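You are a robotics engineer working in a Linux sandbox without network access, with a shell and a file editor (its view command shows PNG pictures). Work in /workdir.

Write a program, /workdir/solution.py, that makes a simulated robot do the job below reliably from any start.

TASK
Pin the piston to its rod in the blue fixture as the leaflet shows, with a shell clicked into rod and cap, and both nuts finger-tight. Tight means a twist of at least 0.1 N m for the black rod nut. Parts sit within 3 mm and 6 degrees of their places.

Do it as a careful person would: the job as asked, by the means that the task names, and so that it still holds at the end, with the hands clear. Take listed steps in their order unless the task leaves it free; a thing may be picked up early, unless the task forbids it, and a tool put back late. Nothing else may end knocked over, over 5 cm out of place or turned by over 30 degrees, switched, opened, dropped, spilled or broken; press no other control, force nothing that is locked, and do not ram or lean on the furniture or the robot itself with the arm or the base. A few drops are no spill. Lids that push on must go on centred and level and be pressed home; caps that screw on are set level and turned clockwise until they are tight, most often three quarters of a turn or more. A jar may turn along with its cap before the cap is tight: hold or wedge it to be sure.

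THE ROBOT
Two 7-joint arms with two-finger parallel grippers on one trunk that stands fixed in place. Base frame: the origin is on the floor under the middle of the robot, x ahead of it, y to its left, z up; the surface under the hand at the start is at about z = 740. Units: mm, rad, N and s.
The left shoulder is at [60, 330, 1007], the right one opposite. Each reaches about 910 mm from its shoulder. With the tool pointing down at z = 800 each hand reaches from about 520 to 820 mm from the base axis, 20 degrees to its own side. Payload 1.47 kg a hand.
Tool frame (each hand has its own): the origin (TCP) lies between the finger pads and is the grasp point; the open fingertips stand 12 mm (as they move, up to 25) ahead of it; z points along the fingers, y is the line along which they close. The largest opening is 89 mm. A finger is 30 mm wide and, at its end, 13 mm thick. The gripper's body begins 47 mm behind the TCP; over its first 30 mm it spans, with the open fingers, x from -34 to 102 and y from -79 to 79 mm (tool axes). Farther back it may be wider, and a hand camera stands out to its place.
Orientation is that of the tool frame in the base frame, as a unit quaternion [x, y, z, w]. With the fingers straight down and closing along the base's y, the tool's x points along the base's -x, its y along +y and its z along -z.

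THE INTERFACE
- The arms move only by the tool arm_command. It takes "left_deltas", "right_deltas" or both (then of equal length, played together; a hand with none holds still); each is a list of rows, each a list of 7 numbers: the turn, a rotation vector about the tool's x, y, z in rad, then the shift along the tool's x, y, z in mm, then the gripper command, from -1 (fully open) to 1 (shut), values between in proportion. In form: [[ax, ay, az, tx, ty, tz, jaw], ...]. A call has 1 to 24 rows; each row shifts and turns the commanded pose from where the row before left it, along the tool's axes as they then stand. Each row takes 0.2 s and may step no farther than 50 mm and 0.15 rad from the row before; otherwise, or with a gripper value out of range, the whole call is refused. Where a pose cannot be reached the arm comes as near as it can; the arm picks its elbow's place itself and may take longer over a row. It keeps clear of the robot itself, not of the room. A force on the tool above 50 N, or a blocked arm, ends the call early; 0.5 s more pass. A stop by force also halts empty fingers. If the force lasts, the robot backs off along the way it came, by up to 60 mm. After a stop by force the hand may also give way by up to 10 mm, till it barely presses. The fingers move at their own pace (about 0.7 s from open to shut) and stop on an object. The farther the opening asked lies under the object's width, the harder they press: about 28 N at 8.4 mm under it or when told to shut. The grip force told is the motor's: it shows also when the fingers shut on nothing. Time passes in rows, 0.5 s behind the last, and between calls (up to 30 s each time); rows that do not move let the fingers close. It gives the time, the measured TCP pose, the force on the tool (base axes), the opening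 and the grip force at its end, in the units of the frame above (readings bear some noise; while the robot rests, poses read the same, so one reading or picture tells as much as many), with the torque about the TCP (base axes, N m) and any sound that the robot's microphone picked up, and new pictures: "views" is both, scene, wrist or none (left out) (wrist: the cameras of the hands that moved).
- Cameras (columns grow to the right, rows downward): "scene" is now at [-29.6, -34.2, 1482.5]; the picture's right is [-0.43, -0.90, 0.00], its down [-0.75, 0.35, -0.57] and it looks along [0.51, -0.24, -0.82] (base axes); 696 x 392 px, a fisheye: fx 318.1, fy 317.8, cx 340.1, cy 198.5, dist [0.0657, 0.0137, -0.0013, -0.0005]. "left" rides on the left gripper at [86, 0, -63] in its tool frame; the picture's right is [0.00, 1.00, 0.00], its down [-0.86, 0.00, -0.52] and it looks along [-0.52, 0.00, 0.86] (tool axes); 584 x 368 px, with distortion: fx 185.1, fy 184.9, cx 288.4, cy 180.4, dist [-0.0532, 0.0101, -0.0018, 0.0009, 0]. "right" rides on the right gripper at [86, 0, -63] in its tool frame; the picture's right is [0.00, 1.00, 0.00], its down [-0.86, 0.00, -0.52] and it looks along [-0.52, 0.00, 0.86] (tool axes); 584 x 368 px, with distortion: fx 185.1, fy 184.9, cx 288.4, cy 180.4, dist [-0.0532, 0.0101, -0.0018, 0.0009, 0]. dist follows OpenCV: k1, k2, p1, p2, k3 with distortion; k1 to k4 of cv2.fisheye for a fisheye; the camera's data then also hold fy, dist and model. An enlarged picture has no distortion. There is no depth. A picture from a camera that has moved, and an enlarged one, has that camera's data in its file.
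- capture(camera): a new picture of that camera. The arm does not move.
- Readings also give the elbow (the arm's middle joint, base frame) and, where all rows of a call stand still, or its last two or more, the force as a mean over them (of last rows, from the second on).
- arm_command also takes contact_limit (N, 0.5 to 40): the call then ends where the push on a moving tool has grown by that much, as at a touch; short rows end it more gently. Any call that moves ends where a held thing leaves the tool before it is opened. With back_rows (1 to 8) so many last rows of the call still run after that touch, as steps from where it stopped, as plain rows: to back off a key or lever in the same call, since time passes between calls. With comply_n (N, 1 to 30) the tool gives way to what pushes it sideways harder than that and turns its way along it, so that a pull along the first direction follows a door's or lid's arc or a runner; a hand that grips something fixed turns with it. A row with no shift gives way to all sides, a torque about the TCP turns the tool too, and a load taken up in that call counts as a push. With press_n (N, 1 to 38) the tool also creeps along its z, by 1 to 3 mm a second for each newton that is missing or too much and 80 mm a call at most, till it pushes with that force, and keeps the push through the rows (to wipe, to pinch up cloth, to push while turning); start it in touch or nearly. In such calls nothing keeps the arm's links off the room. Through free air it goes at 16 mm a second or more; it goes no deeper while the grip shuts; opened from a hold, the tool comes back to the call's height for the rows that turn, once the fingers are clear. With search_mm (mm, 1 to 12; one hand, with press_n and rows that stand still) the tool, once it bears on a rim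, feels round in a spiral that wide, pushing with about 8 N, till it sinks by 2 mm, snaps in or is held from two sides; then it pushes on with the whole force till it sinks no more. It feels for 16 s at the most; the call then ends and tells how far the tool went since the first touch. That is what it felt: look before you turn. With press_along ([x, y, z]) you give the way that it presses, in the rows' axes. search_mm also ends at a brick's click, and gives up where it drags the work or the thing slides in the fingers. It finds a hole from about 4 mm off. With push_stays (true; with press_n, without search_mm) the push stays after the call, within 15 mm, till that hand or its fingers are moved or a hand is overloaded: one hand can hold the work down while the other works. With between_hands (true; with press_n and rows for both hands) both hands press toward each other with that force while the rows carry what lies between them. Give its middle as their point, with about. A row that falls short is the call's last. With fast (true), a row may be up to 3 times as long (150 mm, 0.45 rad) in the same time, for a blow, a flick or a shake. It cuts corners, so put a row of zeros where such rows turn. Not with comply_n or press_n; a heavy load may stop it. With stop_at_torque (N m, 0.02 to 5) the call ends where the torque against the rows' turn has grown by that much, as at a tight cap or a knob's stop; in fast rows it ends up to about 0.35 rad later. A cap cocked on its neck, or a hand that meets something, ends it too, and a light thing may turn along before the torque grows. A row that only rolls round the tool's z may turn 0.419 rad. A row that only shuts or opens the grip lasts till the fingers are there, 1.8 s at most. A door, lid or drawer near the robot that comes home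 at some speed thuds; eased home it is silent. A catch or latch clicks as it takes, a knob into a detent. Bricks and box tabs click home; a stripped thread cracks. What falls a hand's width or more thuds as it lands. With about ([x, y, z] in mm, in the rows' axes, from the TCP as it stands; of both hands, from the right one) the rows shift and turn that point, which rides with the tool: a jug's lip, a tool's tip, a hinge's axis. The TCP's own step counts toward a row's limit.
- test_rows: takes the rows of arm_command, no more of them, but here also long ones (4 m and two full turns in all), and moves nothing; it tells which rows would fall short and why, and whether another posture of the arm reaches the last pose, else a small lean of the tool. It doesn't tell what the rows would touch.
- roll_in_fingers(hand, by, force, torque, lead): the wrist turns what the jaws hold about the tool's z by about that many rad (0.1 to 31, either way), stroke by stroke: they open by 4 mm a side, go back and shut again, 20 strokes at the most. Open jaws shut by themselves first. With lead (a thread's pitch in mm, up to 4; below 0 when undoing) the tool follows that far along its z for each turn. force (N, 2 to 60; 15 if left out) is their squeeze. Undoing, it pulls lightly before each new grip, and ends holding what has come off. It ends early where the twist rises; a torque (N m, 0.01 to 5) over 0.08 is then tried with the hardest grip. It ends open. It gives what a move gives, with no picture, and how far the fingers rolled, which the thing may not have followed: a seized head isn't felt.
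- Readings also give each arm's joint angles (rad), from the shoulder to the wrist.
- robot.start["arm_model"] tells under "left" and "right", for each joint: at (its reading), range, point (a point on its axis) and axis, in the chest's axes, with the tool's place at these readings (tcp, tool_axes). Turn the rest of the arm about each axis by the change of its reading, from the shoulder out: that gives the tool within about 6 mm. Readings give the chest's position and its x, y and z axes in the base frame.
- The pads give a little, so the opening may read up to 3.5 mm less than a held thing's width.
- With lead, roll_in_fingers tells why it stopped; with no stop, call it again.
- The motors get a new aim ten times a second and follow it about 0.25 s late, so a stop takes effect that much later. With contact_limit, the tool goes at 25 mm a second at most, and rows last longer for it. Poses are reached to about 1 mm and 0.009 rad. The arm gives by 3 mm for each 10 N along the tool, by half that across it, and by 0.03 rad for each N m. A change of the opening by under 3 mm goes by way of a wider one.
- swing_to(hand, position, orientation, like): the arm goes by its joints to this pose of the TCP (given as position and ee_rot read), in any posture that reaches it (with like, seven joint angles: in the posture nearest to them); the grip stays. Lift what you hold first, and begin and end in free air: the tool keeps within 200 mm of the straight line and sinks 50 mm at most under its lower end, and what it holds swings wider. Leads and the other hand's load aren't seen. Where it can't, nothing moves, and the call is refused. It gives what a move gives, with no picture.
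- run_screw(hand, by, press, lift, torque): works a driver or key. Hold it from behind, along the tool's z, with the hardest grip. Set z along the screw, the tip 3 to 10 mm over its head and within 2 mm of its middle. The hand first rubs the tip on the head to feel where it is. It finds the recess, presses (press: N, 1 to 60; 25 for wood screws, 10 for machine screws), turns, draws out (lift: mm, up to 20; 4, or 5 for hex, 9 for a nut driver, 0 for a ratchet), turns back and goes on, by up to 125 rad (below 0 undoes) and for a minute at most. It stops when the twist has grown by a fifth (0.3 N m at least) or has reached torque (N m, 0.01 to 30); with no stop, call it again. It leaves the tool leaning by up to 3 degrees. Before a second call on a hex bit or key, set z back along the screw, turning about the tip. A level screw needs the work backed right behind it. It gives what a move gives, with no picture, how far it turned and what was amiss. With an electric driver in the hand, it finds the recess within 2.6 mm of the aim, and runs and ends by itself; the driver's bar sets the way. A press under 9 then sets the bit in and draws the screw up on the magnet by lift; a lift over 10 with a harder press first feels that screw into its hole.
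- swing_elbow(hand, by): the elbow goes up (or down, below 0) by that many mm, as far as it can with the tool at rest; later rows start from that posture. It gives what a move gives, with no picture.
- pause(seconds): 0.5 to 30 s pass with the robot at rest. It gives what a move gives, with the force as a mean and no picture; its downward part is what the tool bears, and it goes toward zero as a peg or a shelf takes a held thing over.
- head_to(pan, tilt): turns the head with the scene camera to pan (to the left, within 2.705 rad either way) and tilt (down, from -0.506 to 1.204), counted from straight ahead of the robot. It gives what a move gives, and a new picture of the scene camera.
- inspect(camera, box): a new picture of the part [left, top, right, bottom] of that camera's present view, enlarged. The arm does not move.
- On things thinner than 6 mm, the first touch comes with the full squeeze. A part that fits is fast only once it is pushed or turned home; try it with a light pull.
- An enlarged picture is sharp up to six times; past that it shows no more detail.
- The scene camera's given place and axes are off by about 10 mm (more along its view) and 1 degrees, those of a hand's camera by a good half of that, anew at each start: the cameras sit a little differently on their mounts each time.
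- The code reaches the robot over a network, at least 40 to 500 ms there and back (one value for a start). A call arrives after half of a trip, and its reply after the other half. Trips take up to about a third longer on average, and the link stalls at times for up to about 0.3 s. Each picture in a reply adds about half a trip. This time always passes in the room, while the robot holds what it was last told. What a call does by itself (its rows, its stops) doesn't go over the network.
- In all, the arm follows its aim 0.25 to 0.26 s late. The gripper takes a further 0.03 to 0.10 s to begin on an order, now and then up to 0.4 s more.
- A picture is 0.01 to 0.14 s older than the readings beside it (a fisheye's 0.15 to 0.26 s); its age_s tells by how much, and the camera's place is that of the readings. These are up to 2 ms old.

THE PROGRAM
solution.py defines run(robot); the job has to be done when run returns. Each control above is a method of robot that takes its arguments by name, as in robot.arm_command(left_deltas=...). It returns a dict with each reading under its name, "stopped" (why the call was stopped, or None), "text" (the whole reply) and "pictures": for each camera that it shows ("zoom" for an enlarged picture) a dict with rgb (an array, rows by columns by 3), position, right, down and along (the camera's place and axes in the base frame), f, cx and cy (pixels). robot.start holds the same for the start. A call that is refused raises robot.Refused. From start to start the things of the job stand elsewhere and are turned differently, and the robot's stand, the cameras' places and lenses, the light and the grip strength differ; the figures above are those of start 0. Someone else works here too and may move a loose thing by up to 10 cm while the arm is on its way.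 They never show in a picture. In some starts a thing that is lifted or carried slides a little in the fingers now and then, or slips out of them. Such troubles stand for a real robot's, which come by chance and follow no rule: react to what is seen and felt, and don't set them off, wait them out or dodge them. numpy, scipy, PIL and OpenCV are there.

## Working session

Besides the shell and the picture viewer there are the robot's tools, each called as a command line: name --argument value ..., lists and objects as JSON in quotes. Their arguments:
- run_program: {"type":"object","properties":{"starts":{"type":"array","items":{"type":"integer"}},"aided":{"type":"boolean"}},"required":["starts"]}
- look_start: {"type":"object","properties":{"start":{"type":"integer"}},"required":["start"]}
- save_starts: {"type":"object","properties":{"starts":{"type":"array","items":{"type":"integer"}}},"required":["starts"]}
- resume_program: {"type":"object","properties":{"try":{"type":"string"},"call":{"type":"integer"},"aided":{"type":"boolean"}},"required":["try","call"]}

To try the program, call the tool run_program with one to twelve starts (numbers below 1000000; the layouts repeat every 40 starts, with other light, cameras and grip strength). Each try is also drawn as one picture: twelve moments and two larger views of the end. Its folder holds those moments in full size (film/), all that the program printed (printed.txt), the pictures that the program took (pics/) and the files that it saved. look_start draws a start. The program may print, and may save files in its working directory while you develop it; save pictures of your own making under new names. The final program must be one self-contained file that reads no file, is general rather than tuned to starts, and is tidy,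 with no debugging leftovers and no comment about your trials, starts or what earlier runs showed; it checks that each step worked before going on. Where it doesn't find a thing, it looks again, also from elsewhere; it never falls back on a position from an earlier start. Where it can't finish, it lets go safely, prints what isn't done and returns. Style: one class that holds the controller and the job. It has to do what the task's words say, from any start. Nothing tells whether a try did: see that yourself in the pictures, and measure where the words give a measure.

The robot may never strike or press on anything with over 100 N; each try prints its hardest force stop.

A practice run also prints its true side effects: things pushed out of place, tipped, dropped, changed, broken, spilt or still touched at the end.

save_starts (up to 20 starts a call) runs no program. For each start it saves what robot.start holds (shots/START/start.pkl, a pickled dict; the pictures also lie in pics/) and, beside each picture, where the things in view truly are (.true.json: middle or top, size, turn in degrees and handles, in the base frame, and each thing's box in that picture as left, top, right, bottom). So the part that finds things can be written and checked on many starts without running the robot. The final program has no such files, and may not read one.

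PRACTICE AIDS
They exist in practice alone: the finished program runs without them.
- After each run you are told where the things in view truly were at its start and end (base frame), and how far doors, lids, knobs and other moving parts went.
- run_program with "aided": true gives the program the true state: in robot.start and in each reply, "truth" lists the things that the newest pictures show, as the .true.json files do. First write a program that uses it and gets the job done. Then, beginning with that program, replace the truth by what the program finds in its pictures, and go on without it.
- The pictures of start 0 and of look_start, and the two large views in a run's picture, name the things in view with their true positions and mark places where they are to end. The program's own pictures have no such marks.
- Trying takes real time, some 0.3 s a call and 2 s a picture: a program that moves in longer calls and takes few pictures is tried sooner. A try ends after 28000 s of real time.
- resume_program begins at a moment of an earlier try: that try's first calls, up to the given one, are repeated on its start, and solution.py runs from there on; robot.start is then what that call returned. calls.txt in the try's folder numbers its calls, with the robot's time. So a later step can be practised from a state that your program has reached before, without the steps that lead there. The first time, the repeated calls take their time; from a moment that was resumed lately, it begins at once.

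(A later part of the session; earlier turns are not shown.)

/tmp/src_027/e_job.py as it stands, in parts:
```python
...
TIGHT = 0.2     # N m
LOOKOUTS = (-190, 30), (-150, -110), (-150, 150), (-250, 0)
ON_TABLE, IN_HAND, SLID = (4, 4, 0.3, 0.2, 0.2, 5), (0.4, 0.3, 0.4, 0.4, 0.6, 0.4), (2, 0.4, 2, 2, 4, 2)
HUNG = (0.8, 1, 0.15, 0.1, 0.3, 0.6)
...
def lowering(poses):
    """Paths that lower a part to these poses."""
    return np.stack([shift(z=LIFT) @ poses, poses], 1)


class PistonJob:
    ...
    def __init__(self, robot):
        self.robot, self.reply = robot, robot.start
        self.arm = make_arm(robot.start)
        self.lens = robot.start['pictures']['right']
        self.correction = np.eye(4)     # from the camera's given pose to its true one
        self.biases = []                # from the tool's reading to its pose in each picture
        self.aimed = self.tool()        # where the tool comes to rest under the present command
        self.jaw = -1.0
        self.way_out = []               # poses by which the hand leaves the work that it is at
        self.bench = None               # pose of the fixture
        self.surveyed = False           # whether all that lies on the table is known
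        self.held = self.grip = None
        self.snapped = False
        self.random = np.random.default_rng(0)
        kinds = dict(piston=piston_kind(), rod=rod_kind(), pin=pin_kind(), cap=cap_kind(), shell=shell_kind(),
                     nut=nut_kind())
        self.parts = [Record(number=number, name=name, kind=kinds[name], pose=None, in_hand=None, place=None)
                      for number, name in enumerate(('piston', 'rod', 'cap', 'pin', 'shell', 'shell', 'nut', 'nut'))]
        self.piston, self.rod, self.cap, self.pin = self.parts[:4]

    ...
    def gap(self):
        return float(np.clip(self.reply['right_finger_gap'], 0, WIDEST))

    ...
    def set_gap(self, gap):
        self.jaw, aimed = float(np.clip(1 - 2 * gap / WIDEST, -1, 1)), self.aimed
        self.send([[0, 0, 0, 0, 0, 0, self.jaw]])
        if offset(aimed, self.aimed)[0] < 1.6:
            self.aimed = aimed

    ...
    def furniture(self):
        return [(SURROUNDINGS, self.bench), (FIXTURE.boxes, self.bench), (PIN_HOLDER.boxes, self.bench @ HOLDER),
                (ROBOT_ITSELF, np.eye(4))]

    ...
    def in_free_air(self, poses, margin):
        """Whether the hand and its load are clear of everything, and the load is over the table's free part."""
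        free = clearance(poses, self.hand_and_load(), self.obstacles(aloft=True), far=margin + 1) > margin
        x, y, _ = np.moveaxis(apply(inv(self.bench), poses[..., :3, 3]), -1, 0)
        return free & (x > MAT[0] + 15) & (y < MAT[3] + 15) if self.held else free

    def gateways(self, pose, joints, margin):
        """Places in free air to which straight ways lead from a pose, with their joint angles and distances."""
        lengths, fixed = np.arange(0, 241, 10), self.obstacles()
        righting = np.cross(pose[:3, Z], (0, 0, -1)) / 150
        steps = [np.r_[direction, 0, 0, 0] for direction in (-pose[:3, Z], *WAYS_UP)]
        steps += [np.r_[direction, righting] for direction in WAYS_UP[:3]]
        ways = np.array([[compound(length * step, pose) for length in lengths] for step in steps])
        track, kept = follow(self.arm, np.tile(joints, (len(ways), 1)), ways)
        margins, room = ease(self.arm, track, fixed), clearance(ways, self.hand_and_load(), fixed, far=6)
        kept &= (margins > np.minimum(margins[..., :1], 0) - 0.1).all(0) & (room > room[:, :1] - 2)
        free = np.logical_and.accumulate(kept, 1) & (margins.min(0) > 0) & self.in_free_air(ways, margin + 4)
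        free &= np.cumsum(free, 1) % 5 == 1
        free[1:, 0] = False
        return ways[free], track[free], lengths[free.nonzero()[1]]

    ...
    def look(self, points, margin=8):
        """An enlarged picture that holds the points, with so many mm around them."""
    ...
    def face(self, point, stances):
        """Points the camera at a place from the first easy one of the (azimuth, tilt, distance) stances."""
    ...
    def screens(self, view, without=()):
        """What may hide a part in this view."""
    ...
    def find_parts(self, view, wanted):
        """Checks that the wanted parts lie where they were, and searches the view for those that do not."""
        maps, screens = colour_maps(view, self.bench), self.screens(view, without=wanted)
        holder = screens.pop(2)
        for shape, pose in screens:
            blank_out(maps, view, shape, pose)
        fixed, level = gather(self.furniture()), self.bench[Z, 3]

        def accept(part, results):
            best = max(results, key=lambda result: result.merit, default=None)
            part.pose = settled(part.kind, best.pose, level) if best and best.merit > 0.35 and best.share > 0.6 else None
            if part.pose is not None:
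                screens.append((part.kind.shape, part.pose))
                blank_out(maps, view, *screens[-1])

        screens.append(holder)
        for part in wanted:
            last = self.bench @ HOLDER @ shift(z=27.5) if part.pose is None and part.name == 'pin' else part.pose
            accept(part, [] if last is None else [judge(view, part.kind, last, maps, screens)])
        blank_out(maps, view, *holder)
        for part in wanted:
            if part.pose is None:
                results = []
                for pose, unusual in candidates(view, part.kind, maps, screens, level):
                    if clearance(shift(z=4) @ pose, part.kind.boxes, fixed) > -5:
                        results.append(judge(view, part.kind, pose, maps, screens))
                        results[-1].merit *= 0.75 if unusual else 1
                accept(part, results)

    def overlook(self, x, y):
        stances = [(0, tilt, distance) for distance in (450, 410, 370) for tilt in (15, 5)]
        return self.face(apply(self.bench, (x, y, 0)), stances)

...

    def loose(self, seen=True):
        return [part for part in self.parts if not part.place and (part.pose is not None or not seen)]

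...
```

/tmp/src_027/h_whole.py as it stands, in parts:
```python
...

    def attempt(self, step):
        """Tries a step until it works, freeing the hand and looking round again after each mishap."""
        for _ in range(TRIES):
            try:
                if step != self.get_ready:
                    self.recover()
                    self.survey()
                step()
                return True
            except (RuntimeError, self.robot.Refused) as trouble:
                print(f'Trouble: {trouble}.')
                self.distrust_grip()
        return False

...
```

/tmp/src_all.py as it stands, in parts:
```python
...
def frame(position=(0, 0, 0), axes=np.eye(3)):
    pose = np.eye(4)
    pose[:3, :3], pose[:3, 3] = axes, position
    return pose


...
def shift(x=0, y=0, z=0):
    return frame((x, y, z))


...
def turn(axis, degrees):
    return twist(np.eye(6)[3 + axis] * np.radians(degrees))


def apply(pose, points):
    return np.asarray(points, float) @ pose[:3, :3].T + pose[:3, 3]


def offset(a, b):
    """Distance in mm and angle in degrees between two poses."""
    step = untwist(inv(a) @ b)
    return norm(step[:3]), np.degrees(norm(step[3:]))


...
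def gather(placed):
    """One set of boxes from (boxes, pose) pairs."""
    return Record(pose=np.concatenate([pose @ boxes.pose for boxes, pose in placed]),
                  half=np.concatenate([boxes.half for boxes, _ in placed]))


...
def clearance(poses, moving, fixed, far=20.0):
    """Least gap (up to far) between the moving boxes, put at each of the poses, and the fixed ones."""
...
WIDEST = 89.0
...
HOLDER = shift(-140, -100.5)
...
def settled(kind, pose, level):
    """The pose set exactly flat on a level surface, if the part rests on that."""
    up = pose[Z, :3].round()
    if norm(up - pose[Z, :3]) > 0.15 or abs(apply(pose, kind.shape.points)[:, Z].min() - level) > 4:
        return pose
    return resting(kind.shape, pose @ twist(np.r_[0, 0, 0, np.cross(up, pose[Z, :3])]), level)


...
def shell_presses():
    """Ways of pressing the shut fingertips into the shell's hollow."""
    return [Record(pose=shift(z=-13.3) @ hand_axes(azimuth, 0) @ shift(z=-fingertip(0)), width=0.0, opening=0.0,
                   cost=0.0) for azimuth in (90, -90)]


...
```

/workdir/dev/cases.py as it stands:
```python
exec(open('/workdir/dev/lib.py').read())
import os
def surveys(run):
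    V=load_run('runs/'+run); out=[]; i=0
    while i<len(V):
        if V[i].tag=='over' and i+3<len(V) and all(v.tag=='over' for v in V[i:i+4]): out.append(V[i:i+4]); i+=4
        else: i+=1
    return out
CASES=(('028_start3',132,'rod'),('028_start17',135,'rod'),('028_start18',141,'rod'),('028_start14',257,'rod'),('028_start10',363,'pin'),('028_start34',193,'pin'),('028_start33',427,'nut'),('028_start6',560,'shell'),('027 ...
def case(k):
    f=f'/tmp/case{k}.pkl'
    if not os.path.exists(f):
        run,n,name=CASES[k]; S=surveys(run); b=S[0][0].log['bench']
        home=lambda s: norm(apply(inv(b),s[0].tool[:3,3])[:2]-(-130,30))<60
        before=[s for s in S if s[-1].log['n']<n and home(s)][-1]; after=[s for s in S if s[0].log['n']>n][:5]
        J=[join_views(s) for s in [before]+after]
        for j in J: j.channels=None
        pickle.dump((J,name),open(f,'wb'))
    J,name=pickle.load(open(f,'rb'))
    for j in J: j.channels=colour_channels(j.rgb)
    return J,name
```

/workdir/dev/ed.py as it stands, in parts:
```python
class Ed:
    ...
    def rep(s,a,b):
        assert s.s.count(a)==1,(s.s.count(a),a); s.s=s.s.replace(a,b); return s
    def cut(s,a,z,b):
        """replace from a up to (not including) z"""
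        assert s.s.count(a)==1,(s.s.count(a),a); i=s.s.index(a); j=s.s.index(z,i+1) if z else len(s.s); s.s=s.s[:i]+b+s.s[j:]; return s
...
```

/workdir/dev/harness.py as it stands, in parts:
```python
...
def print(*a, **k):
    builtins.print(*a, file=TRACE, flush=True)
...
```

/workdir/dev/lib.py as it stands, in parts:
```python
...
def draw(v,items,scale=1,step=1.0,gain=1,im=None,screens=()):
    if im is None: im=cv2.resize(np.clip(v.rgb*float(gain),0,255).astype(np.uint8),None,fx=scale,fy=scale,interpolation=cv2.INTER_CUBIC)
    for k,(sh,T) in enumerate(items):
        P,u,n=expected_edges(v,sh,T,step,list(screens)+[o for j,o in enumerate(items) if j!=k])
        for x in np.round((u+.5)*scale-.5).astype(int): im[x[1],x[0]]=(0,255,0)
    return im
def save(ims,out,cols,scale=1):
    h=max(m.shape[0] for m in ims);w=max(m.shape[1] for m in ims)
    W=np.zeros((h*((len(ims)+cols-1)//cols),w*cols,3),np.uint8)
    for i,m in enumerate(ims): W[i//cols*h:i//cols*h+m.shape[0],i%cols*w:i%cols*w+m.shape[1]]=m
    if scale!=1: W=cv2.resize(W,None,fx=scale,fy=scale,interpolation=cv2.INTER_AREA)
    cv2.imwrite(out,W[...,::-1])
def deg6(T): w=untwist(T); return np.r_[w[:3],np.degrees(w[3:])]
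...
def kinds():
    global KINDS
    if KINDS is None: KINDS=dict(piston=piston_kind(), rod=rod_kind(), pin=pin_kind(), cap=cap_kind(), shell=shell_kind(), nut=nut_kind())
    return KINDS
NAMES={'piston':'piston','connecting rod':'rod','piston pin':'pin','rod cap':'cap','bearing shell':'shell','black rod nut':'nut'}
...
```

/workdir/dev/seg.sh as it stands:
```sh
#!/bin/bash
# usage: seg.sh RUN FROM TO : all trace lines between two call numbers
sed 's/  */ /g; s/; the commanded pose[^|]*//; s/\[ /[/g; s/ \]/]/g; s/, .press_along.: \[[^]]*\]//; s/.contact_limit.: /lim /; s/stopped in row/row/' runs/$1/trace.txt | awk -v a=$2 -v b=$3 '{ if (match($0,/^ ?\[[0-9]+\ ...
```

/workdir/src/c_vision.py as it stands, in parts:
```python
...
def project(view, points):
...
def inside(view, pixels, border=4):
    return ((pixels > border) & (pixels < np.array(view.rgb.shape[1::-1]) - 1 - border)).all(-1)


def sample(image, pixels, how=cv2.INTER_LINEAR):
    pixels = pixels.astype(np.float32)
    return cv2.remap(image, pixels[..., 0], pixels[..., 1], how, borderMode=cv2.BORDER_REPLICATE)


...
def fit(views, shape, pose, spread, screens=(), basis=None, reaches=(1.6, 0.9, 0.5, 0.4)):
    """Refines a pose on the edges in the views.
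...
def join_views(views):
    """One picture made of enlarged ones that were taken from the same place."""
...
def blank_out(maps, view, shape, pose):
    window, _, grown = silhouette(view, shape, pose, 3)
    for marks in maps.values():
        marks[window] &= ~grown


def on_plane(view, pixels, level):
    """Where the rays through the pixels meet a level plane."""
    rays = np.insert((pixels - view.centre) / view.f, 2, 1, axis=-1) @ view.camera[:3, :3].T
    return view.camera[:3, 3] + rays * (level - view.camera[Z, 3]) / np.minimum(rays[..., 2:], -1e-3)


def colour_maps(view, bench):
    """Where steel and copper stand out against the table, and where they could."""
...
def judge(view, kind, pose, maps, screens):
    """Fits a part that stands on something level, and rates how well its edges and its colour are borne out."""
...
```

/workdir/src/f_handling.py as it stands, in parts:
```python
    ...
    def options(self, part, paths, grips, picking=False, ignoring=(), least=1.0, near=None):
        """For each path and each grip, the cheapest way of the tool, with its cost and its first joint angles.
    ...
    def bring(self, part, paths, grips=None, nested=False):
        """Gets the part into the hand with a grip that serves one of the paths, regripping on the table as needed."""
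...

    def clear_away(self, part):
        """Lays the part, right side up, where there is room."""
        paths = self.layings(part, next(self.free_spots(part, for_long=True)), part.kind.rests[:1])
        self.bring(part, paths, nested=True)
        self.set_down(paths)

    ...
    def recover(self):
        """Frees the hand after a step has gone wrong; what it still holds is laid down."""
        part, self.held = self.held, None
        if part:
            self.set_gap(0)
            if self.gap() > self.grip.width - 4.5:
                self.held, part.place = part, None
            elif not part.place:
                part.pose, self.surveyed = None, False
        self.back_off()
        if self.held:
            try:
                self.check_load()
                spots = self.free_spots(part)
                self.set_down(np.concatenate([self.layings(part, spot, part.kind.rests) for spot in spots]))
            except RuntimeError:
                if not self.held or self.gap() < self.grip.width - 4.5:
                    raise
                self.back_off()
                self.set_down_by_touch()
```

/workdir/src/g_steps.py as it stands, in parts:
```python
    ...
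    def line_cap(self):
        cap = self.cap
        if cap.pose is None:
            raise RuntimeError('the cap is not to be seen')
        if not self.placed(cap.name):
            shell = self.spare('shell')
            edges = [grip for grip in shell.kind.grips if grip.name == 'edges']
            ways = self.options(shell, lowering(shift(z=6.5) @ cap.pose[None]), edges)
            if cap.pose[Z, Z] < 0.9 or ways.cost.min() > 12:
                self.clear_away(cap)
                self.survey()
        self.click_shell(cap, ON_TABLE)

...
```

```bash
cd /workdir && W=260 bash dev/seg.sh 028_start6 480 530 | grep -v "glide err" | head -70
```

```text
 [480] t758 arm_c n1 at [-190.62 1.05 347.73] F[0. -0.1 0.3] M[0.01 -0.01 -0.04] gap 88.7 
>> survey cap[-155. 207. 14.] shell[-234. -30. 11.] shell MISSING nut[-210. -90. 5.] nut[-223. -162. 5.]
 [485] t762 arm_c n1 at [-190.62 1.06 347.82] F[0.5 -0.4 0.6] M[-0.04 -0.02 0.03] gap 0.1 
 [486] t764 swing n0 at [-137.11 5.94 307.42] F[0.5 -0.8 -0.2] M[0.02 -0.01 0.01] gap 0.1 dq 0.05 q [-0.37 -0.39 0.44 2.28 0.28 0.86 -0.08] 
 [487] t765 swing n0 at [-97.9 9.35 262.32] F[0.5 0.6 0.3] M[-0.01 -0.03 0.01] gap 0.1 dq 0.00 q [-0.24 -0.24 0.35 2.35 0.28 0.56 -0.09] 
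 [488] t767 swing n0 at [-73.59 13.29 214.22] F[0.2 0.1 0.9] M[0. 0.01 0.] gap 0.1 dq 0.06 q [-0.22 -0.1 0.37 2.42 0.31 0.27 -0.11] 
 [489] t768 swing n0 at [-63.2 11.87 166.22] F[0. 0.4 -0.1] M[-0.02 -0.01 -0.02] gap 0.1 dq 0.13 q [-0.2 0.05 0.38 2.49 0.29 -0.04 -0.1] 
 [490] t769 swing n0 at [-68.91 7.69 121.52] F[0.9 0.2 0.1] M[0.01 0.04 0.] gap 0.1 dq 0.02 q [0.02 0.18 0.19 2.56 0.31 -0.32 -0.12] 
 [491] t771 swing n0 at [-87.33 0.13 85.22] F[-0.2 -0.1 0.1] M[0.03 -0.02 0.] gap 0.1 dq 0.01 q [0.09 0.33 0.16 2.63 0.35 -0.63 -0.16] 
 [492] t772 arm_c n2 at [-87.23 -1.67 35.72] F[0.2 0. -0.1] M[0. 0.02 0.01] gap 0.1 
 [493] t773 arm_c n1 at [-86.53 0.23 35.72] F[0.4 -0.8 -0.4] M[0.01 -0.03 0.] gap 0.1 
 [494] t779 arm_c n24 {lim 15} at [-54.13 -0.15 37.22] F[-6.9 0. 0.4] M[-0.01 0.03 0.] gap 0.1 
 [495] t780 arm_c n3 {lim 15} at [-53.93 -0.15 37.32] F[-13. -0.9 3.2] M[0.04 -0.02 0.03] gap 0.1 
 [496] t783 arm_c n8 at [-127.73 -2.18 82.52] F[0. 0.3 -0.9] M[-0.03 -0.03 -0.03] gap 0.1 
 [497] t784 arm_c n1 at [-132.33 -0.47 81.92] F[-1.3 0.5 -0.1] M[-0.01 0.02 0.] gap 0.1 
== snapshot line_rod3 call 497
 [498] t786 arm_c n1 at [-133.12 2.03 91.82] F[-0.6 -0.3 -0.3] M[0.02 0.03 -0.04] gap 0.1 
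 [499] t787 swing n0 at [-97.78 18.65 116.42] F[-0.4 0.5 -0.2] M[0. 0.01 0.03] gap 0.1 dq 0.07 q [0.06 0.14 0.19 2.66 0.3 -0.39 -0.07] 
 [500] t788 swing n0 at [-74.96 29.7 155.62] F[0.1 0.4 -0.4] M[0. 0.01 -0.02] gap 0.1 dq 0.02 q [-0.1 0.05 0.32 2.53 0.29 -0.1 -0.05] 
 [501] t790 swing n0 at [-66.44 36.48 202.52] F[0.1 0.3 -0.3] M[-0.02 0. -0.01] gap 0.1 dq 0.11 q [-0.13 -0.04 0.32 2.41 0.26 0.2 -0.02] 
 [502] t791 swing n0 at [-72.54 37.69 252.72] F[-0.2 0. 0.1] M[-0.02 -0.02 0.] gap 0.1 dq 0.06 q [-0.28 -0.13 0.45 2.27 0.21 0.52 0.02] 
 [503] t793 swing n0 at [-93.94 33.94 302.12] F[0.4 -0.6 -0.7] M[0.02 -0.02 0.01] gap 0.1 dq 0.06 q [-0.39 -0.22 0.53 2.15 0.19 0.81 0.04] 
 [504] t794 swing n0 at [-130.05 30.92 348.02] F[0.1 0.2 -0.1] M[0.01 -0.03 -0.03] gap 0.1 dq 0.04 q [-0.51 -0.31 0.63 2.03 0.17 1.11 0.06] 
 [505] t796 arm_c n1 at [-130.15 31.02 347.92] F[-0.5 0.1 -0.3] M[0.02 -0.01 -0.03] gap 88.7 
 [510] t800 swing n0 at [-112.91 -12.43 351.12] F[-0.5 1.2 0.4] M[-0.07 -0.01 0.02] gap 88.7 dq 0.07 q [-0.73 -0.29 0.73 1.98 0.21 1.12 -0.06] 
 [511] t802 swing n0 at [-99.91 -59.06 351.12] F[-0.6 -0.4 0.2] M[-0.01 -0.01 -0.01] gap 88.7 dq 0.01 q [-1.08 -0.32 0.93 1.94 0.32 1.14 -0.24] 
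 [512] t803 swing n0 at [-90.53 -109.08 348.12] F[-0.2 0. -0.5] M[0. -0.04 -0.03] gap 88.7 dq 0.08 q [-1.3 -0.29 1.04 1.9 0.34 1.15 -0.34] 
 [513] t804 arm_c n1 at [-90.63 -109.18 348.02] F[-0.1 -0.3 -0.1] M[0. 0. 0.] gap 88.7 
 [518] t809 swing n0 at [-79.97 -23.69 349.82] F[0.3 1. -1.2] M[-0.01 -0.03 -0.03] gap 88.7 dq 0.06 q [-1.11 -0.2 1.08 1.85 0.2 1.14 -0.08] 
 [519] t811 swing n0 at [-78.88 62.7 350.02] F[-0.5 0.4 -0.6] M[0.01 -0.01 0.01] gap 88.7 dq 0.04 q [-0.77 -0.07 0.99 1.8 -0. 1.14 0.23] 
 [520] t812 swing n0 at [-89.88 150.93 348.12] F[0.1 1.1 -0.7] M[-0.02 -0.01 -0.03] gap 88.7 dq 0.09 q [-0.63 0.05 1.1 1.74 -0.18 1.16 0.52] 
 [521] t813 arm_c n1 at [-90.08 151.13 348.12] F[0.4 0. 0.2] M[-0.01 0.01 -0.02] gap 88.7 
 [526] t818 arm_c n7 at [-193.04 -1.35 350.12] F[0.2 0.3 -0.7] M[-0.01 0.01 0.03] gap 88.7 
 [527] t820 arm_c n1 at [-192.73 -0.95 349.92] F[-0.3 0.2 -0.3] M[0. 0.01 0.01] gap 88.7 
```

```bash
cd /workdir && grep -n ">> survey\|Trouble\|snapshot\|DROP\|LANDED\|heard" runs/028_start6/trace.txt | sed 's/  */ /g' | awk -F: '$1<640' | cut -c1-220 | tail -32; grep -n "shell" runs/028_start6/printed.txt | cut -c1-200 | head
```

```text
139:DROP piston [-73.25 72.78 78.42 6.78 4.6 0.81]
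142:Trouble: the piston has slipped.
143:== snapshot trouble114 call 114
158:>> survey piston[-76. 73. 25.] rod[ 27. 174. 10.] cap[-155. 207. 14.] pin[-140. -100. 28.] shell[-235. -30. 11.] shell[-153. 125. 11.] nut[-211. -90. 5.] nut[-223. -162. 5.]
159:LANDED piston [([-76.0, 72.0, 26.0], 87.0, 0)]
205:== snapshot seat_rod1 call 164
218:>> survey rod[ 27. 174. 10.] cap[-154. 207. 14.] pin[-140. -100. 28.] shell[-234. -30. 11.] shell[-152. 125. 11.] nut[-210. -90. 5.] nut[-223. -162. 5.]
249:DROP rod [-47.94 96.81 167.55 -1.36 48.8 -4.7 ]
250: [203] t341 arm_c n1 at [-62.76 97.8 169.55] F[-0.2 0.5 -0.2] M[ 0.02 0.05 -0.02] gap 88.6 heard: thud
252:Trouble: the rod has slipped.
253:== snapshot trouble204 call 204
264:>> survey rod[-19. 95. 10.] cap[-155. 208. 14.] pin[-140. -99. 28.] shell[-234. -30. 11.] shell[-153. 125. 11.] nut[-210. -90. 5.] nut[-223. -162. 5.]
265:LANDED rod [([-18.0, 93.0, 13.0], -91.0, 89)]
298:>> survey rod[-21. 175. 10.] cap[-154. 207. 14.] pin[-140. -100. 28.] shell[-234. -30. 11.] shell[-152. 125. 11.] nut[-210. -90. 5.] nut[-223. -162. 5.]
320:DROP rod [ 20.19 148.62 159.38 9.19 71.88 -27.75]
321: [258] t433 arm_c n1 at [ 11.77 154.43 167.54] F[-0.4 -0.6 -0.1] M[ 0.01 0.01 -0.01] gap 88.9 heard: thud
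323:Trouble: the rod has slipped.
324:== snapshot trouble259 call 259
336:>> survey rod[ 0. 157. 10.] cap[-154. 208. 14.] pin[-140. -100. 28.] shell[-235. -30. 11.] shell[-153. 125. 11.] nut[-210. -90. 5.] nut[-223. -162. 5.]
337:LANDED rod [([0.0, 155.0, 11.0], -114.0, 90)]
361:DROP rod [-96.27 97.72 218.14 -1.27 80.08 -16.08]
362: [290] t486 arm_c n1 at [-105.18 100.69 225.24] F[-1. -0.5 -0.1] M[-0.04 -0.03 0.01] gap 89.0 heard: thud
364:Trouble: the rod has slipped.
365:== snapshot trouble291 call 291
399:>> survey rod[-125. 98. 10.] cap[-155. 207. 14.] pin[-141. -100. 28.] shell[-235. -30. 11.] shell MISSING nut[-211. -90. 5.] nut[-223. -162. 5.]
400:LANDED rod [([-125.0, 98.0, 11.0], -99.0, 90)]
457:== snapshot seat_pin2 call 371
490:>> survey cap[-155. 207. 14.] pin[-141. -100. 28.] shell[-235. -30. 11.] shell MISSING nut[-211. -90. 5.] nut[-223. -162. 5.]
546:== snapshot push_pin3 call 449
582:>> survey cap[-155. 207. 14.] shell[-234. -30. 11.] shell MISSING nut[-210. -90. 5.] nut[-223. -162. 5.]
597:== snapshot line_rod3 call 497
632:>> survey cap[-154. 207. 14.] shell[-234. -30. 11.] shell MISSING nut[-210. -90. 5.] nut[-223. -162. 5.]
```

```bash
cd /workdir && cat dev/ed.py && cp -r src /tmp/src_028 && cat > /tmp/e1.py <<'EOF'
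exec(open('/workdir/dev/ed.py').read())
with Ed('e_job.py') as e:
    e.rep("(margins.min(0) > 0) & self.in_free_air(ways, margin + 4)", "(margins[:2].min(0) > 0) & self.in_free_air(ways, margin + 4)")
    e.rep("""        self.held = self.grip = None
""","""        self.backgrounds = {}           # how the bench looked from each lookout at first, without the parts
        self.held = self.grip = None
""")
    e.cut("        def accept(part, results):", "        blank_out(maps, view, *holder)", """        def accept(part, results, enough=1.1):
            best = max(results, key=lambda result: result.merit, default=None)
            good = best and (best.share > enough or best.share > 0.6 and best.merit > 0.35)
            part.pose = settled(part.kind, best.pose, level) if good else None
            if good:
                screens.append((part.kind.shape, part.pose))
                blank_out(maps, view, *screens[-1])

        screens.append(holder)
        for part in wanted:
            last = self.bench @ HOLDER @ shift(z=27.5) if part.pose is None and part.name == 'pin' else part.pose
            accept(part, [] if last is None else [judge(view, part.kind, last, maps, screens)], enough=0.85)
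""")
    e.cut("    def overlook(self, x, y):", "    def loose(self", '''    def hunt(self, part, views):
        """The pose of a part that has fallen onto or against something, from the lookouts' views; None if not found."""
        marks = []
        for lookout, view in views.items():
            maps, (fingers, *others) = colour_maps(view, self.bench), self.screens(view)
            news = dict(changed=changes(view, self.backgrounds.get(lookout, view), self.bench[Z, 3] + 40))
            for screen in (fingers, *others):
                blank_out(maps, view, *screen)
            for screen in (fingers, *others[2:]):
                blank_out(news, view, *screen)
            marks.append(np.where(maps['shown'], np.where(maps[part.kind.colour], 1, -0.6), news['changed']))
        views, fixed, results = list(views.values()), gather(self.furniture()), []
        for pose, cover in tumble(views, marks, part.kind, self.bench, self.random):
            result = fit(views, part.kind.shape, pose, (5, 5, 5, 10, 10, 10), self.screens,
                         reaches=(*np.geomspace(max(3, part.kind.size / 30), 2, 4), 1.3, 1))
            result.merit = result.share + 0.5 * cover
            if result.share > 0.5 and cover > 0.2 and clearance(result.pose, part.kind.boxes, fixed) > -12:
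                results.append(result)
        if not results:
            return None
        pose = max(results, key=lambda result: result.merit).pose
        return pose @ turn(X, -np.degrees(np.arctan2(pose[Z, Y], pose[Z, Z]))) if part.name == 'pin' else pose

    def overlook(self, x, y):
        return any(self.face(apply(self.bench, (x, y, 0)), [(0, tilt, distance)])
                   for distance in (450, 410, 370) for tilt in (15, 5))

    def survey(self):
        """Brings the places of the loose parts up to date, looking from elsewhere while one is missing.

        Gives those that do not lie properly on the table.
        """
        wanted, views = self.loose(seen=False), {}
        for lookout in LOOKOUTS:
            if (wanted or not self.backgrounds) and self.overlook(*lookout):
                self.set_gap(WIDEST)
                views[lookout] = join_views([self.look(apply(self.bench, [(a, b, 0) for a in xs for b in ys]), margin=0)
                                             for xs in ((-290, -60), (-110, 190)) for ys in ((-230, 80), (20, 320))])
                self.find_parts(views[lookout], wanted)
                wanted = [part for part in wanted if part.pose is None]
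        for part in wanted:
            part.pose = self.hunt(part, views)
        for lookout, view in views.items():
            if lookout not in self.backgrounds:
                self.backgrounds[lookout] = without(view, self.screens(view)[3:])
        self.surveyed = True
        return [part for part in wanted if part.pose is not None]

''')
with Ed('c_vision.py') as e:
    e.rep("        marks[window] &= ~grown", "        marks[window][grown] = 0")
    e.s += '''

def without(view, things):
    """The view with these (shape, pose) pairs blacked out."""
    rgb = view.rgb.copy()
    for thing in things:
        blank_out(dict(rgb=rgb), view, *thing)
    return Record(**{**vars(view), 'rgb': rgb, 'ridges': {}})


def changes(view, earlier, level):
    """Positive where the view differs from an earlier one from that place, negative where not, 0 where unknown."""
    there = project(earlier, on_plane(view, np.dstack(np.indices(view.rgb.shape[:2])[::-1]), level))
    old, near = sample(earlier.channels, there), np.ones((5, 5))
    old += np.median(view.channels - old, (0, 1))
    excess = np.maximum(view.channels - cv2.dilate(old, near), cv2.erode(old, near) - view.channels).max(2)
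    known = sample(earlier.rgb, there).any(2) & view.rgb.any(2) & inside(earlier, there)
    return np.clip(10 * (excess - 0.18), -0.6, 1) * cv2.erode(known.astype(np.uint8), near, iterations=2)


def tumble(views, marks, kind, bench, random):
    """Poses, turned any way, in which a part covers most of what is marked in the views, each with its mean mark."""
    corners = kind.shape.points[kind.shape.faces] - kind.middle
    areas = norm(np.cross(corners[:, 1] - corners[:, 0], corners[:, 2] - corners[:, 0]), axis=1) / 2
    skin = random.dirichlet((1, 1, 1), (500, 1)) @ corners[random.choice(len(areas), 500, p=areas / areas.sum())]
    shrinks = [np.sqrt(areas.sum() / 500) * view.f / (view.camera[Z, 3] - bench[Z, 3]) for view in views]
    marks = [np.pad(cv2.resize(mark.astype(np.float32), None, None, 1 / shrink, 1 / shrink, cv2.INTER_AREA), 1)
             for mark, shrink in zip(marks, shrinks)]

    def covered(points, maps):
        total = count = 0
        for view, mark, shrink in zip(views, maps, shrinks):
            pixels = (project(view, points) / shrink + 1).astype(int)
            cells = np.sort(np.ravel_multi_index((pixels[..., 1], pixels[..., 0]), mark.shape, mode='clip'))
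            fresh = np.diff(cells, prepend=-1) != 0
            total, count = total + (mark.ravel()[cells] * fresh).sum(-1), count + fresh.sum(-1)
        return total, count

    spots = apply(bench, random.uniform((-295, -227, 0), (170, 320, 180), (300000, 1, 3)))
    merit, starts = covered(spots, [np.sqrt(cv2.GaussianBlur(mark.clip(0), (0, 0), 3)) for mark in marks])[0], []
    for _ in range(6):
        starts.append(spots[merit.argmax(), 0])
        merit[norm(spots[:, 0] - starts[-1], axis=1) < 0.4 * kind.size] = 0
    places, turns = np.repeat(starts, 50, axis=0), Rotation.from_quat(random.normal(size=(300, 4))).as_matrix()
    for keep, spread in zip(np.geomspace(200, 8, 24).astype(int), np.geomspace(0.6, 0.04, 24)):
        steps = random.normal(0, spread, (len(places), 1200 // len(places), 6))
        steps *= random.random(steps.shape) < 0.6
        steps[:, 0] = 0
        places = places[:, None] + 0.2 * kind.size * steps[..., :3]
        turns = turns[:, None] @ Rotation.from_rotvec(steps[..., 3:].reshape(-1, 3)).as_matrix().reshape(
            len(turns), -1, 3, 3)
        total, count = covered(skin[:, 0] @ turns.swapaxes(2, 3) + places[:, :, None], marks)
        chains = np.argsort(-total.max(1))[:keep]
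        best = chains, total.argmax(1)[chains]
        places, turns, cover = places[best], turns[best], (total / count)[best]
    return [(frame(place, axes) @ frame(-kind.middle), share) for place, axes, share in zip(places, turns, cover)]
'''
with Ed('f_handling.py') as e:
    e.rep('''            if self.gap() > self.grip.width - 4.5:
                self.held, part.place = part, None
''','''            if self.gap() > 2:
                self.held, part.place = part, None
                if self.gap() < self.grip.width - 4.5:
                    self.grip = Record(**{**vars(self.grip), 'width': self.gap() + 1})
''')
    e.rep('''    def clear_away(self, part):''','''    def clear_away(self, part, nested=True):''')
    e.rep("self.bring(part, paths, nested=True)","self.bring(part, paths, nested=nested)")
with Ed('g_steps.py') as e:
    e.rep('''            ways = self.options(shell, lowering(shift(z=6.5) @ cap.pose[None]), edges)
            if cap.pose[Z, Z] < 0.9 or ways.cost.min() > 12:
''','''            costs = [self.options(shell, lowering(shift(z=height) @ cap.pose[None]), grips).cost.min()
                     for height, grips in ((6.5, edges), (0, shell_presses()))]
            if cap.pose[Z, Z] < 0.9 or max(costs) > 12:
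''')
with Ed('h_whole.py') as e:
    e.rep('''                    self.recover()
                    self.survey()
''','''                    self.recover()
                    self.tidy_up()
''')
    e.rep('''    def attempt(self, step):''','''    def tidy_up(self):
        """Looks round, and lays parts that have fallen onto something back on the mat, the topmost first."""
        for _ in range(3):
            strays = self.survey()
            if not strays:
                return
            self.clear_away(max(strays, key=lambda part: apply(part.pose, part.kind.middle)[Z]), nested=False)

    def attempt(self, step):''')
EOF
python3 /tmp/e1.py; grep -n "fingers cannot get at the shell" -B14 runs/028_start22/trace.txt | sed 's/  */ /g' | cut -c1-200 | grep ">>\|Trouble"
```

```text
class Ed:
    def __init__(s,p): s.p='/workdir/src/'+p if '/' not in p else p; s.s=open(s.p).read()
    def rep(s,a,b):
        assert s.s.count(a)==1,(s.s.count(a),a); s.s=s.s.replace(a,b); return s
    def cut(s,a,z,b):
        """replace from a up to (not including) z"""
        assert s.s.count(a)==1,(s.s.count(a),a); i=s.s.index(a); j=s.s.index(z,i+1) if z else len(s.s); s.s=s.s[:i]+b+s.s[j:]; return s
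    def __enter__(s): return s
    def __exit__(s,t,*a):
        if t is None: open(s.p,'w').write(s.s)
518->> hand shell share 1.00 n159 change [ 0.89 0.94 0.5 0.07 0.27 -0.08] at [-23.94 273.4 98.12 0.38 0.18 124.6 ] [([-23.2, 273.6, 87.8], 35.0, 0), ([0.6, 0.5, 143.8], -90.0, 0)]
520->> see cap share 0.87 n270 change [ 1.33 -0.42 0.05 0.06 -0.13 -0.04] at [-21.34 274.25 28.21 -0.1 -0.14 124.47] [([-21.2, 273.6, 14.8], 35.0, 0)]
526->> felt True shell [-21.44 273.75 33.98 -0.3 -0.22 124.52]
529:Trouble: the fingers cannot get at the shell.
```

```bash
cd /workdir && cat > /tmp/a1.py <<'EOF'
exec(open('/workdir/dev/cases.py').read())
S=surveys('028_start3')
for v in S[0]: print(v.rgb.shape, v.f)
J,name=case(0)
for j in J: print(j.rgb.shape,j.f, apply(inv(j.log['bench']),j.camera[:3,3]))
save([cv2.resize(j.rgb,None,fx=.6,fy=.6,interpolation=cv2.INTER_AREA) for j in J[1:5]],'/tmp/v.png',2)
EOF
python3 /tmp/a1.py
```

```text
(372, 584, 3) 718.2
(372, 584, 3) 711.0
(372, 584, 3) 551.4
(372, 584, 3) 540.7
(778, 1260, 3) 733.9 [-66.62  26.46 432.71]
(774, 1249, 3) 725.6 [-69.2   25.74 430.78]
(783, 1234, 3) 761.9 [ -29.33 -114.23  431.17]
(778, 1240, 3) 762.7 [-29.71 145.59 430.86]
(744, 1234, 3) 667.6 [-129.17   -4.24  430.49]
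(775, 1256, 3) 726.3 [-69.12  24.76 431.89]
```

View /tmp/v.png

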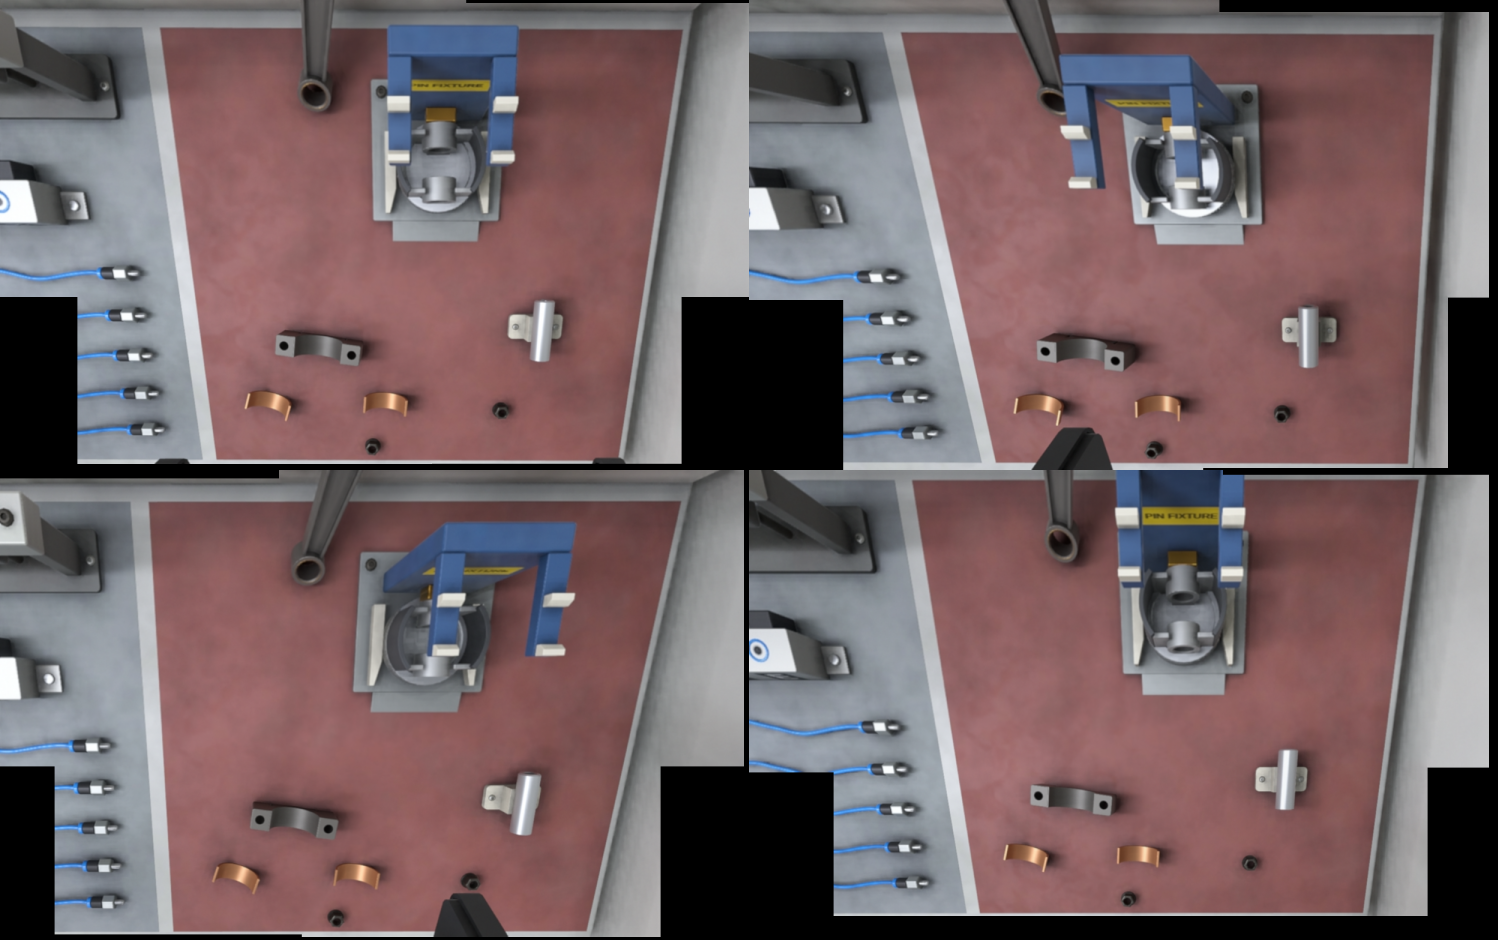

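```bash
cd /workdir && cat > /tmp/e1.py <<'EOF'
exec(open('/workdir/dev/ed.py').read())
with Ed('e_job.py') as e:
    e.rep("LOOKOUTS = (-190, 30), (-150, -110), (-150, 150), (-250, 0)\n", """LOOKOUTS = (-190, 30), (-120, -110), (-120, 150), (-250, 0)
TILES = [[(x, y, 0) for x in xs for y in ys] for xs, ys in (
    ((-290, -60), (-215, 80)), ((-290, -60), (20, 320)), ((-110, 125), (-215, 80)), ((-110, 125), (20, 320)),
    ((105, 260), (-215, 320)))]
""")
    e.cut("                views[lookout] = join_views([", "                self.find_parts(views", "                views[lookout] = join_views([self.look(apply(self.bench, tile), margin=0) for tile in TILES])\n")
EOF
python3 /tmp/e1.py; cat dev/off.py | head -40; cat > dev/h1.py <<'EOF'
exec(open('/workdir/dev/cases.py').read())
class J(PistonJob):
    def __init__(s,log):
        s.random=np.random.default_rng(0); s.bench=log['bench']; s.held=None; s.backgrounds={}
        s.parts=[Record(name=n,kind=kinds()[n],pose=T,place=pl,in_hand=None) for n,T,_,pl in log['parts']]
_changes=changes
def changes(v,e,l): return _changes(v,e,l)*(v is not e)
ims=[]
for k in map(int,sys.argv[1:]):
    V,name=case(k); j=J(V[4].log); part=[p for p in j.parts if p.name==name and p.pose is None and not p.place]
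    part=(part or [p for p in j.parts if p.name==name])[0]; part.pose=None
    old=J(V[0].log)
    if offset(V[0].camera,V[1].camera)[1]<3: j.backgrounds[0]=without(V[0],old.screens(V[0])[3:])
    _t=tumble
    def spy(views,marks,*a):
        global M,R; M=marks; R=_t(views,marks,*a); return R
    tumble=spy; t0=time.time(); T=j.hunt(part,dict(enumerate(V[1:5]))); tumble=_t
    print(k,name,f'{time.time()-t0:.1f}s',None if T is None else (apply(inv(j.bench)@T,part.kind.middle).round(),deg6(inv(j.bench)@T)[3:].round()),[(apply(inv(j.bench),t['centre']).round().tolist(),t['yaw'],t['tilt']) for v in V[1:2] for t in v.log['truth'] if NAMES.get(t['name'])==name])
    for P,c in R:
        r=fit(V[1:5],part.kind.shape,P,(5,5,5,10,10,10),j.screens,reaches=(*np.geomspace(max(3, part.kind.size / 30), 2, 4), 1.3, 1))
        print('    ',apply(inv(j.bench)@P,part.kind.middle).round(),f'cover {c:.2f} share {r.share:.2f} n{r.count}',np.round(offset(P,r.pose)))
    P=R[0][0] if T is None else T
    for v,m in list(zip(V[1:5],M))[:3]:
        c=project(v,apply(P,part.kind.middle)).astype(int); h=int(max(60,part.kind.size*1.1))
        a=draw(v,[(part.kind.shape,P)],step=1.5); b=np.repeat((m*120+128).astype(np.uint8)[...,None],3,2)
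        for im in (a,b): ims.append(cv2.resize(cv2.getRectSubPix(im,(2*h,2*h),tuple(c.astype(float))),(240,240),interpolation=cv2.INTER_AREA))
save(ims,'/tmp/v.png',6)
EOF
python3 dev/h1.py 0 1 3 5 6
```

```text
exec(open('/workdir/dev/fake.py').read())
import traceback
def desc(T):
    z=T[:3,2]; x=T[:3,0]; return f"t{np.degrees(np.arccos(np.clip(-z[2],-1,1))):.0f}a{np.degrees(np.arctan2(z[1],z[0])) if z[2]>-.999 else np.degrees(np.arctan2(x[1],x[0])):.0f}{'U' if x[2]>-.01 else 'D'}"
class Off(PistonJob):
    line=''
    def note(s,*a): pass
    def survey(s):
        s.face(apply(s.bench,(-190,30,0)),[(0, tilt, distance) for distance in (450, 410, 370) for tilt in (15, 5)]); s.set_gap(89); s.surveyed=True
    def measure(s,part,spread,*a,**k):
        if part is s.held: part.in_hand=twist(s.random.normal(0,[.3,.1,.3,.002,.006,.002]))@part.in_hand
        return Record(in_hand=part.in_hand,pose=s.load() if part is s.held else part.pose,share=.9,count=500)
    def pick(s,part,plan):
        s.robot.want=plan.grip.width; s.line+=f' {plan.cost:.0f}{plan.grip.name[:2]}:{desc(plan.way[1])}'+('>L' if plan.laying is not None else '>'+desc(plan.put[-2])); super().pick(part,plan)
    def set_gap(s,gap):
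        s.robot.width=getattr(s.robot,'want',None) if gap==0 else None
        s.robot.want=None if gap==0 else getattr(s.robot,'want',None)
        super().set_gap(gap)
    def feel(s,target,limit,step=1.5):
        if limit==8 and s.held and s.held.name=='piston': target=s.aim(s.bench@PISTON_SEAT)
        s.go([target],20); s.snapped=True; return False
    def press(s,*a,**k): s.reply['text']='it sank'
    def detour(s,a,b,m):
        t=time.time(); r=super().detour(a,b,m); s.line+=f' {"D" if s.held else "d"}{len(r) if r else 0}'+('' if m==14 else f'({m})'); return r
def job(s):
    j=Off(Fake(s)); j.bench=bench0(s); TP=true_parts(truth0(s))
    for p in list(j.parts):
        k=[i for i,(n,T) in enumerate(TP) if n==p.name]
        if k: p.pose=TP.pop(k[0])[1]
        else: p.pose=None
    return j
def whole(s):
    j=job(s); t0=time.time()
    for label, step in [('room', j.make_room), ('piston', j.seat_piston), ('rod', j.seat_rod), ('pin', j.seat_pin), ('push', j.push_pin), ('shell1', j.line_rod), ('shell2', j.line_cap), ('cap', j.seat_cap),
                            ('nut1', lambda: j.screw_nut('left')), ('nut2', lambda: j.screw_nut('right')), ('nut3', lambda: j.screw_nut('left'))]:
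        j.line+=' |'+label
        for k in range(4):
            try:
                if j.held: j.robot.want=j.grip.width
                j.recover(); j.survey(); step(); break
0 rod 11.4s None [([108.0, 88.0, 74.0], -98.0, 41)]
     [ 78. 262.   3.] cover 0.42 share 0.13 n1320 [2. 2.]
     [ 92. 271. -14.] cover 0.44 share 0.19 n1335 [1. 3.]
     [118. 253.   3.] cover 0.45 share 0.13 n1169 [3. 2.]
     [ 83. 260.   5.] cover 0.41 share 0.16 n1365 [10.  4.]
     [ 83. 258.  10.] cover 0.40 share 0.14 n1395 [7. 3.]
     [ 79. 262.   4.] cover 0.41 share 0.13 n1382 [3. 5.]
     [ 84. 265.  -4.] cover 0.43 share 0.13 n1260 [8. 5.]
     [113. 249.   9.] cover 0.47 share 0.14 n1206 [4. 4.]
1 rod 11.3s (array([46., 99., 44.]), array([ 94.,  27., 148.])) [([45.0, 97.0, 45.0], -82.0, 67)]
     [47. 99. 43.] cover 0.58 share 0.91 n1732 [ 6. 10.]
     [47. 99. 41.] cover 0.60 share 0.91 n1742 [4. 1.]
     [47. 99. 46.] cover 0.58 share 0.91 n1732 [3. 2.]
     [45. 99. 46.] cover 0.57 share 0.91 n1732 [4. 1.]
     [46. 99. 45.] cover 0.57 share 0.91 n1732 [3. 9.]
     [43. 99. 47.] cover 0.56 share 0.91 n1732 [ 8. 17.]
     [44. 99. 47.] cover 0.57 share 0.90 n1731 [13. 23.]
     [46. 99. 43.] cover 0.57 share 0.91 n1742 [2. 3.]
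3 rod 10.1s (array([ 23.,  -1., 118.]), array([ 20.,  -8., 148.])) [([21.0, -1.0, 120.0], 59.0, 18)]
     [ 25.  -3. 117.] cover 0.29 share 0.61 n1789 [0. 3.]
     [ 25.  -3. 117.] cover 0.29 share 0.47 n1816 [2. 4.]
     [ 41. -15.  99.] cover 0.24 share 0.18 n1286 [3. 2.]
     [ 96. 270. -14.] cover 0.43 share 0.15 n1378 [17.  6.]
     [115. 250.  12.] cover 0.45 share 0.14 n1215 [4. 3.]
     [ 81. 269. -12.] cover 0.45 share 0.10 n1300 [4. 2.]
     [110. 249.  18.] cover 0.42 share 0.15 n1246 [6. 3.]
     [ 90. 254.  12.] cover 0.38 share 0.14 n1470 [2. 2.]
5 pin 9.6s None [([-119.0, -100.0, 23.0], -101.0, 58)]
     [ 81. 263.   0.] cover 0.84 share 0.14 n1243 [2. 5.]
     [ 86. 264.  -1.] cover 0.81 share 0.20 n1234 [6. 9.]
     [ 83. 266.  -4.] cover 0.82 share 0.20 n1261 [6. 9.]
     [ 81. 263.  -0.] cover 0.84 share 0.19 n1258 [ 2. 14.]
     [ 82. 266.  -4.] cover 0.82 share 0.23 n1255 [1. 9.]
     [ 81. 263.   1.] cover 0.82 share 0.21 n1251 [ 5. 11.]
     [ 81. 263.   1.] cover 0.81 share 0.21 n1254 [6. 7.]
     [ 82. 264.  -1.] cover 0.81 share 0.22 n1262 [ 4. 10.]
6 nut 10.4s None [([-236.0, 57.0, 6.0], 139.0, 0), ([-33.0, 32.0, 10.0], -30.0, 0)]
     [ 89. 253.  16.] cover 0.99 share 0.03 n1637 [2. 4.]
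     [ 90. 254.  14.] cover 0.99 share 0.04 n1644 [4. 5.]
     [ 91. 254.  12.] cover 0.99 share 0.08 n1646 [ 6. 14.]
     [ 90. 254.  15.] cover 0.99 share 0.09 n1643 [7. 3.]
     [ 88. 254.  17.] cover 0.96 share 0.06 n1288 [1. 4.]
     [ 92. 255.  12.] cover 0.99 share 0.04 n1287 [3. 3.]
     [ 85. 253.  16.] cover 0.99 share 0.04 n1643 [4. 5.]
     [ 93. 254.  11.] cover 1.00 share 0.10 n1648 [ 5. 12.]
```

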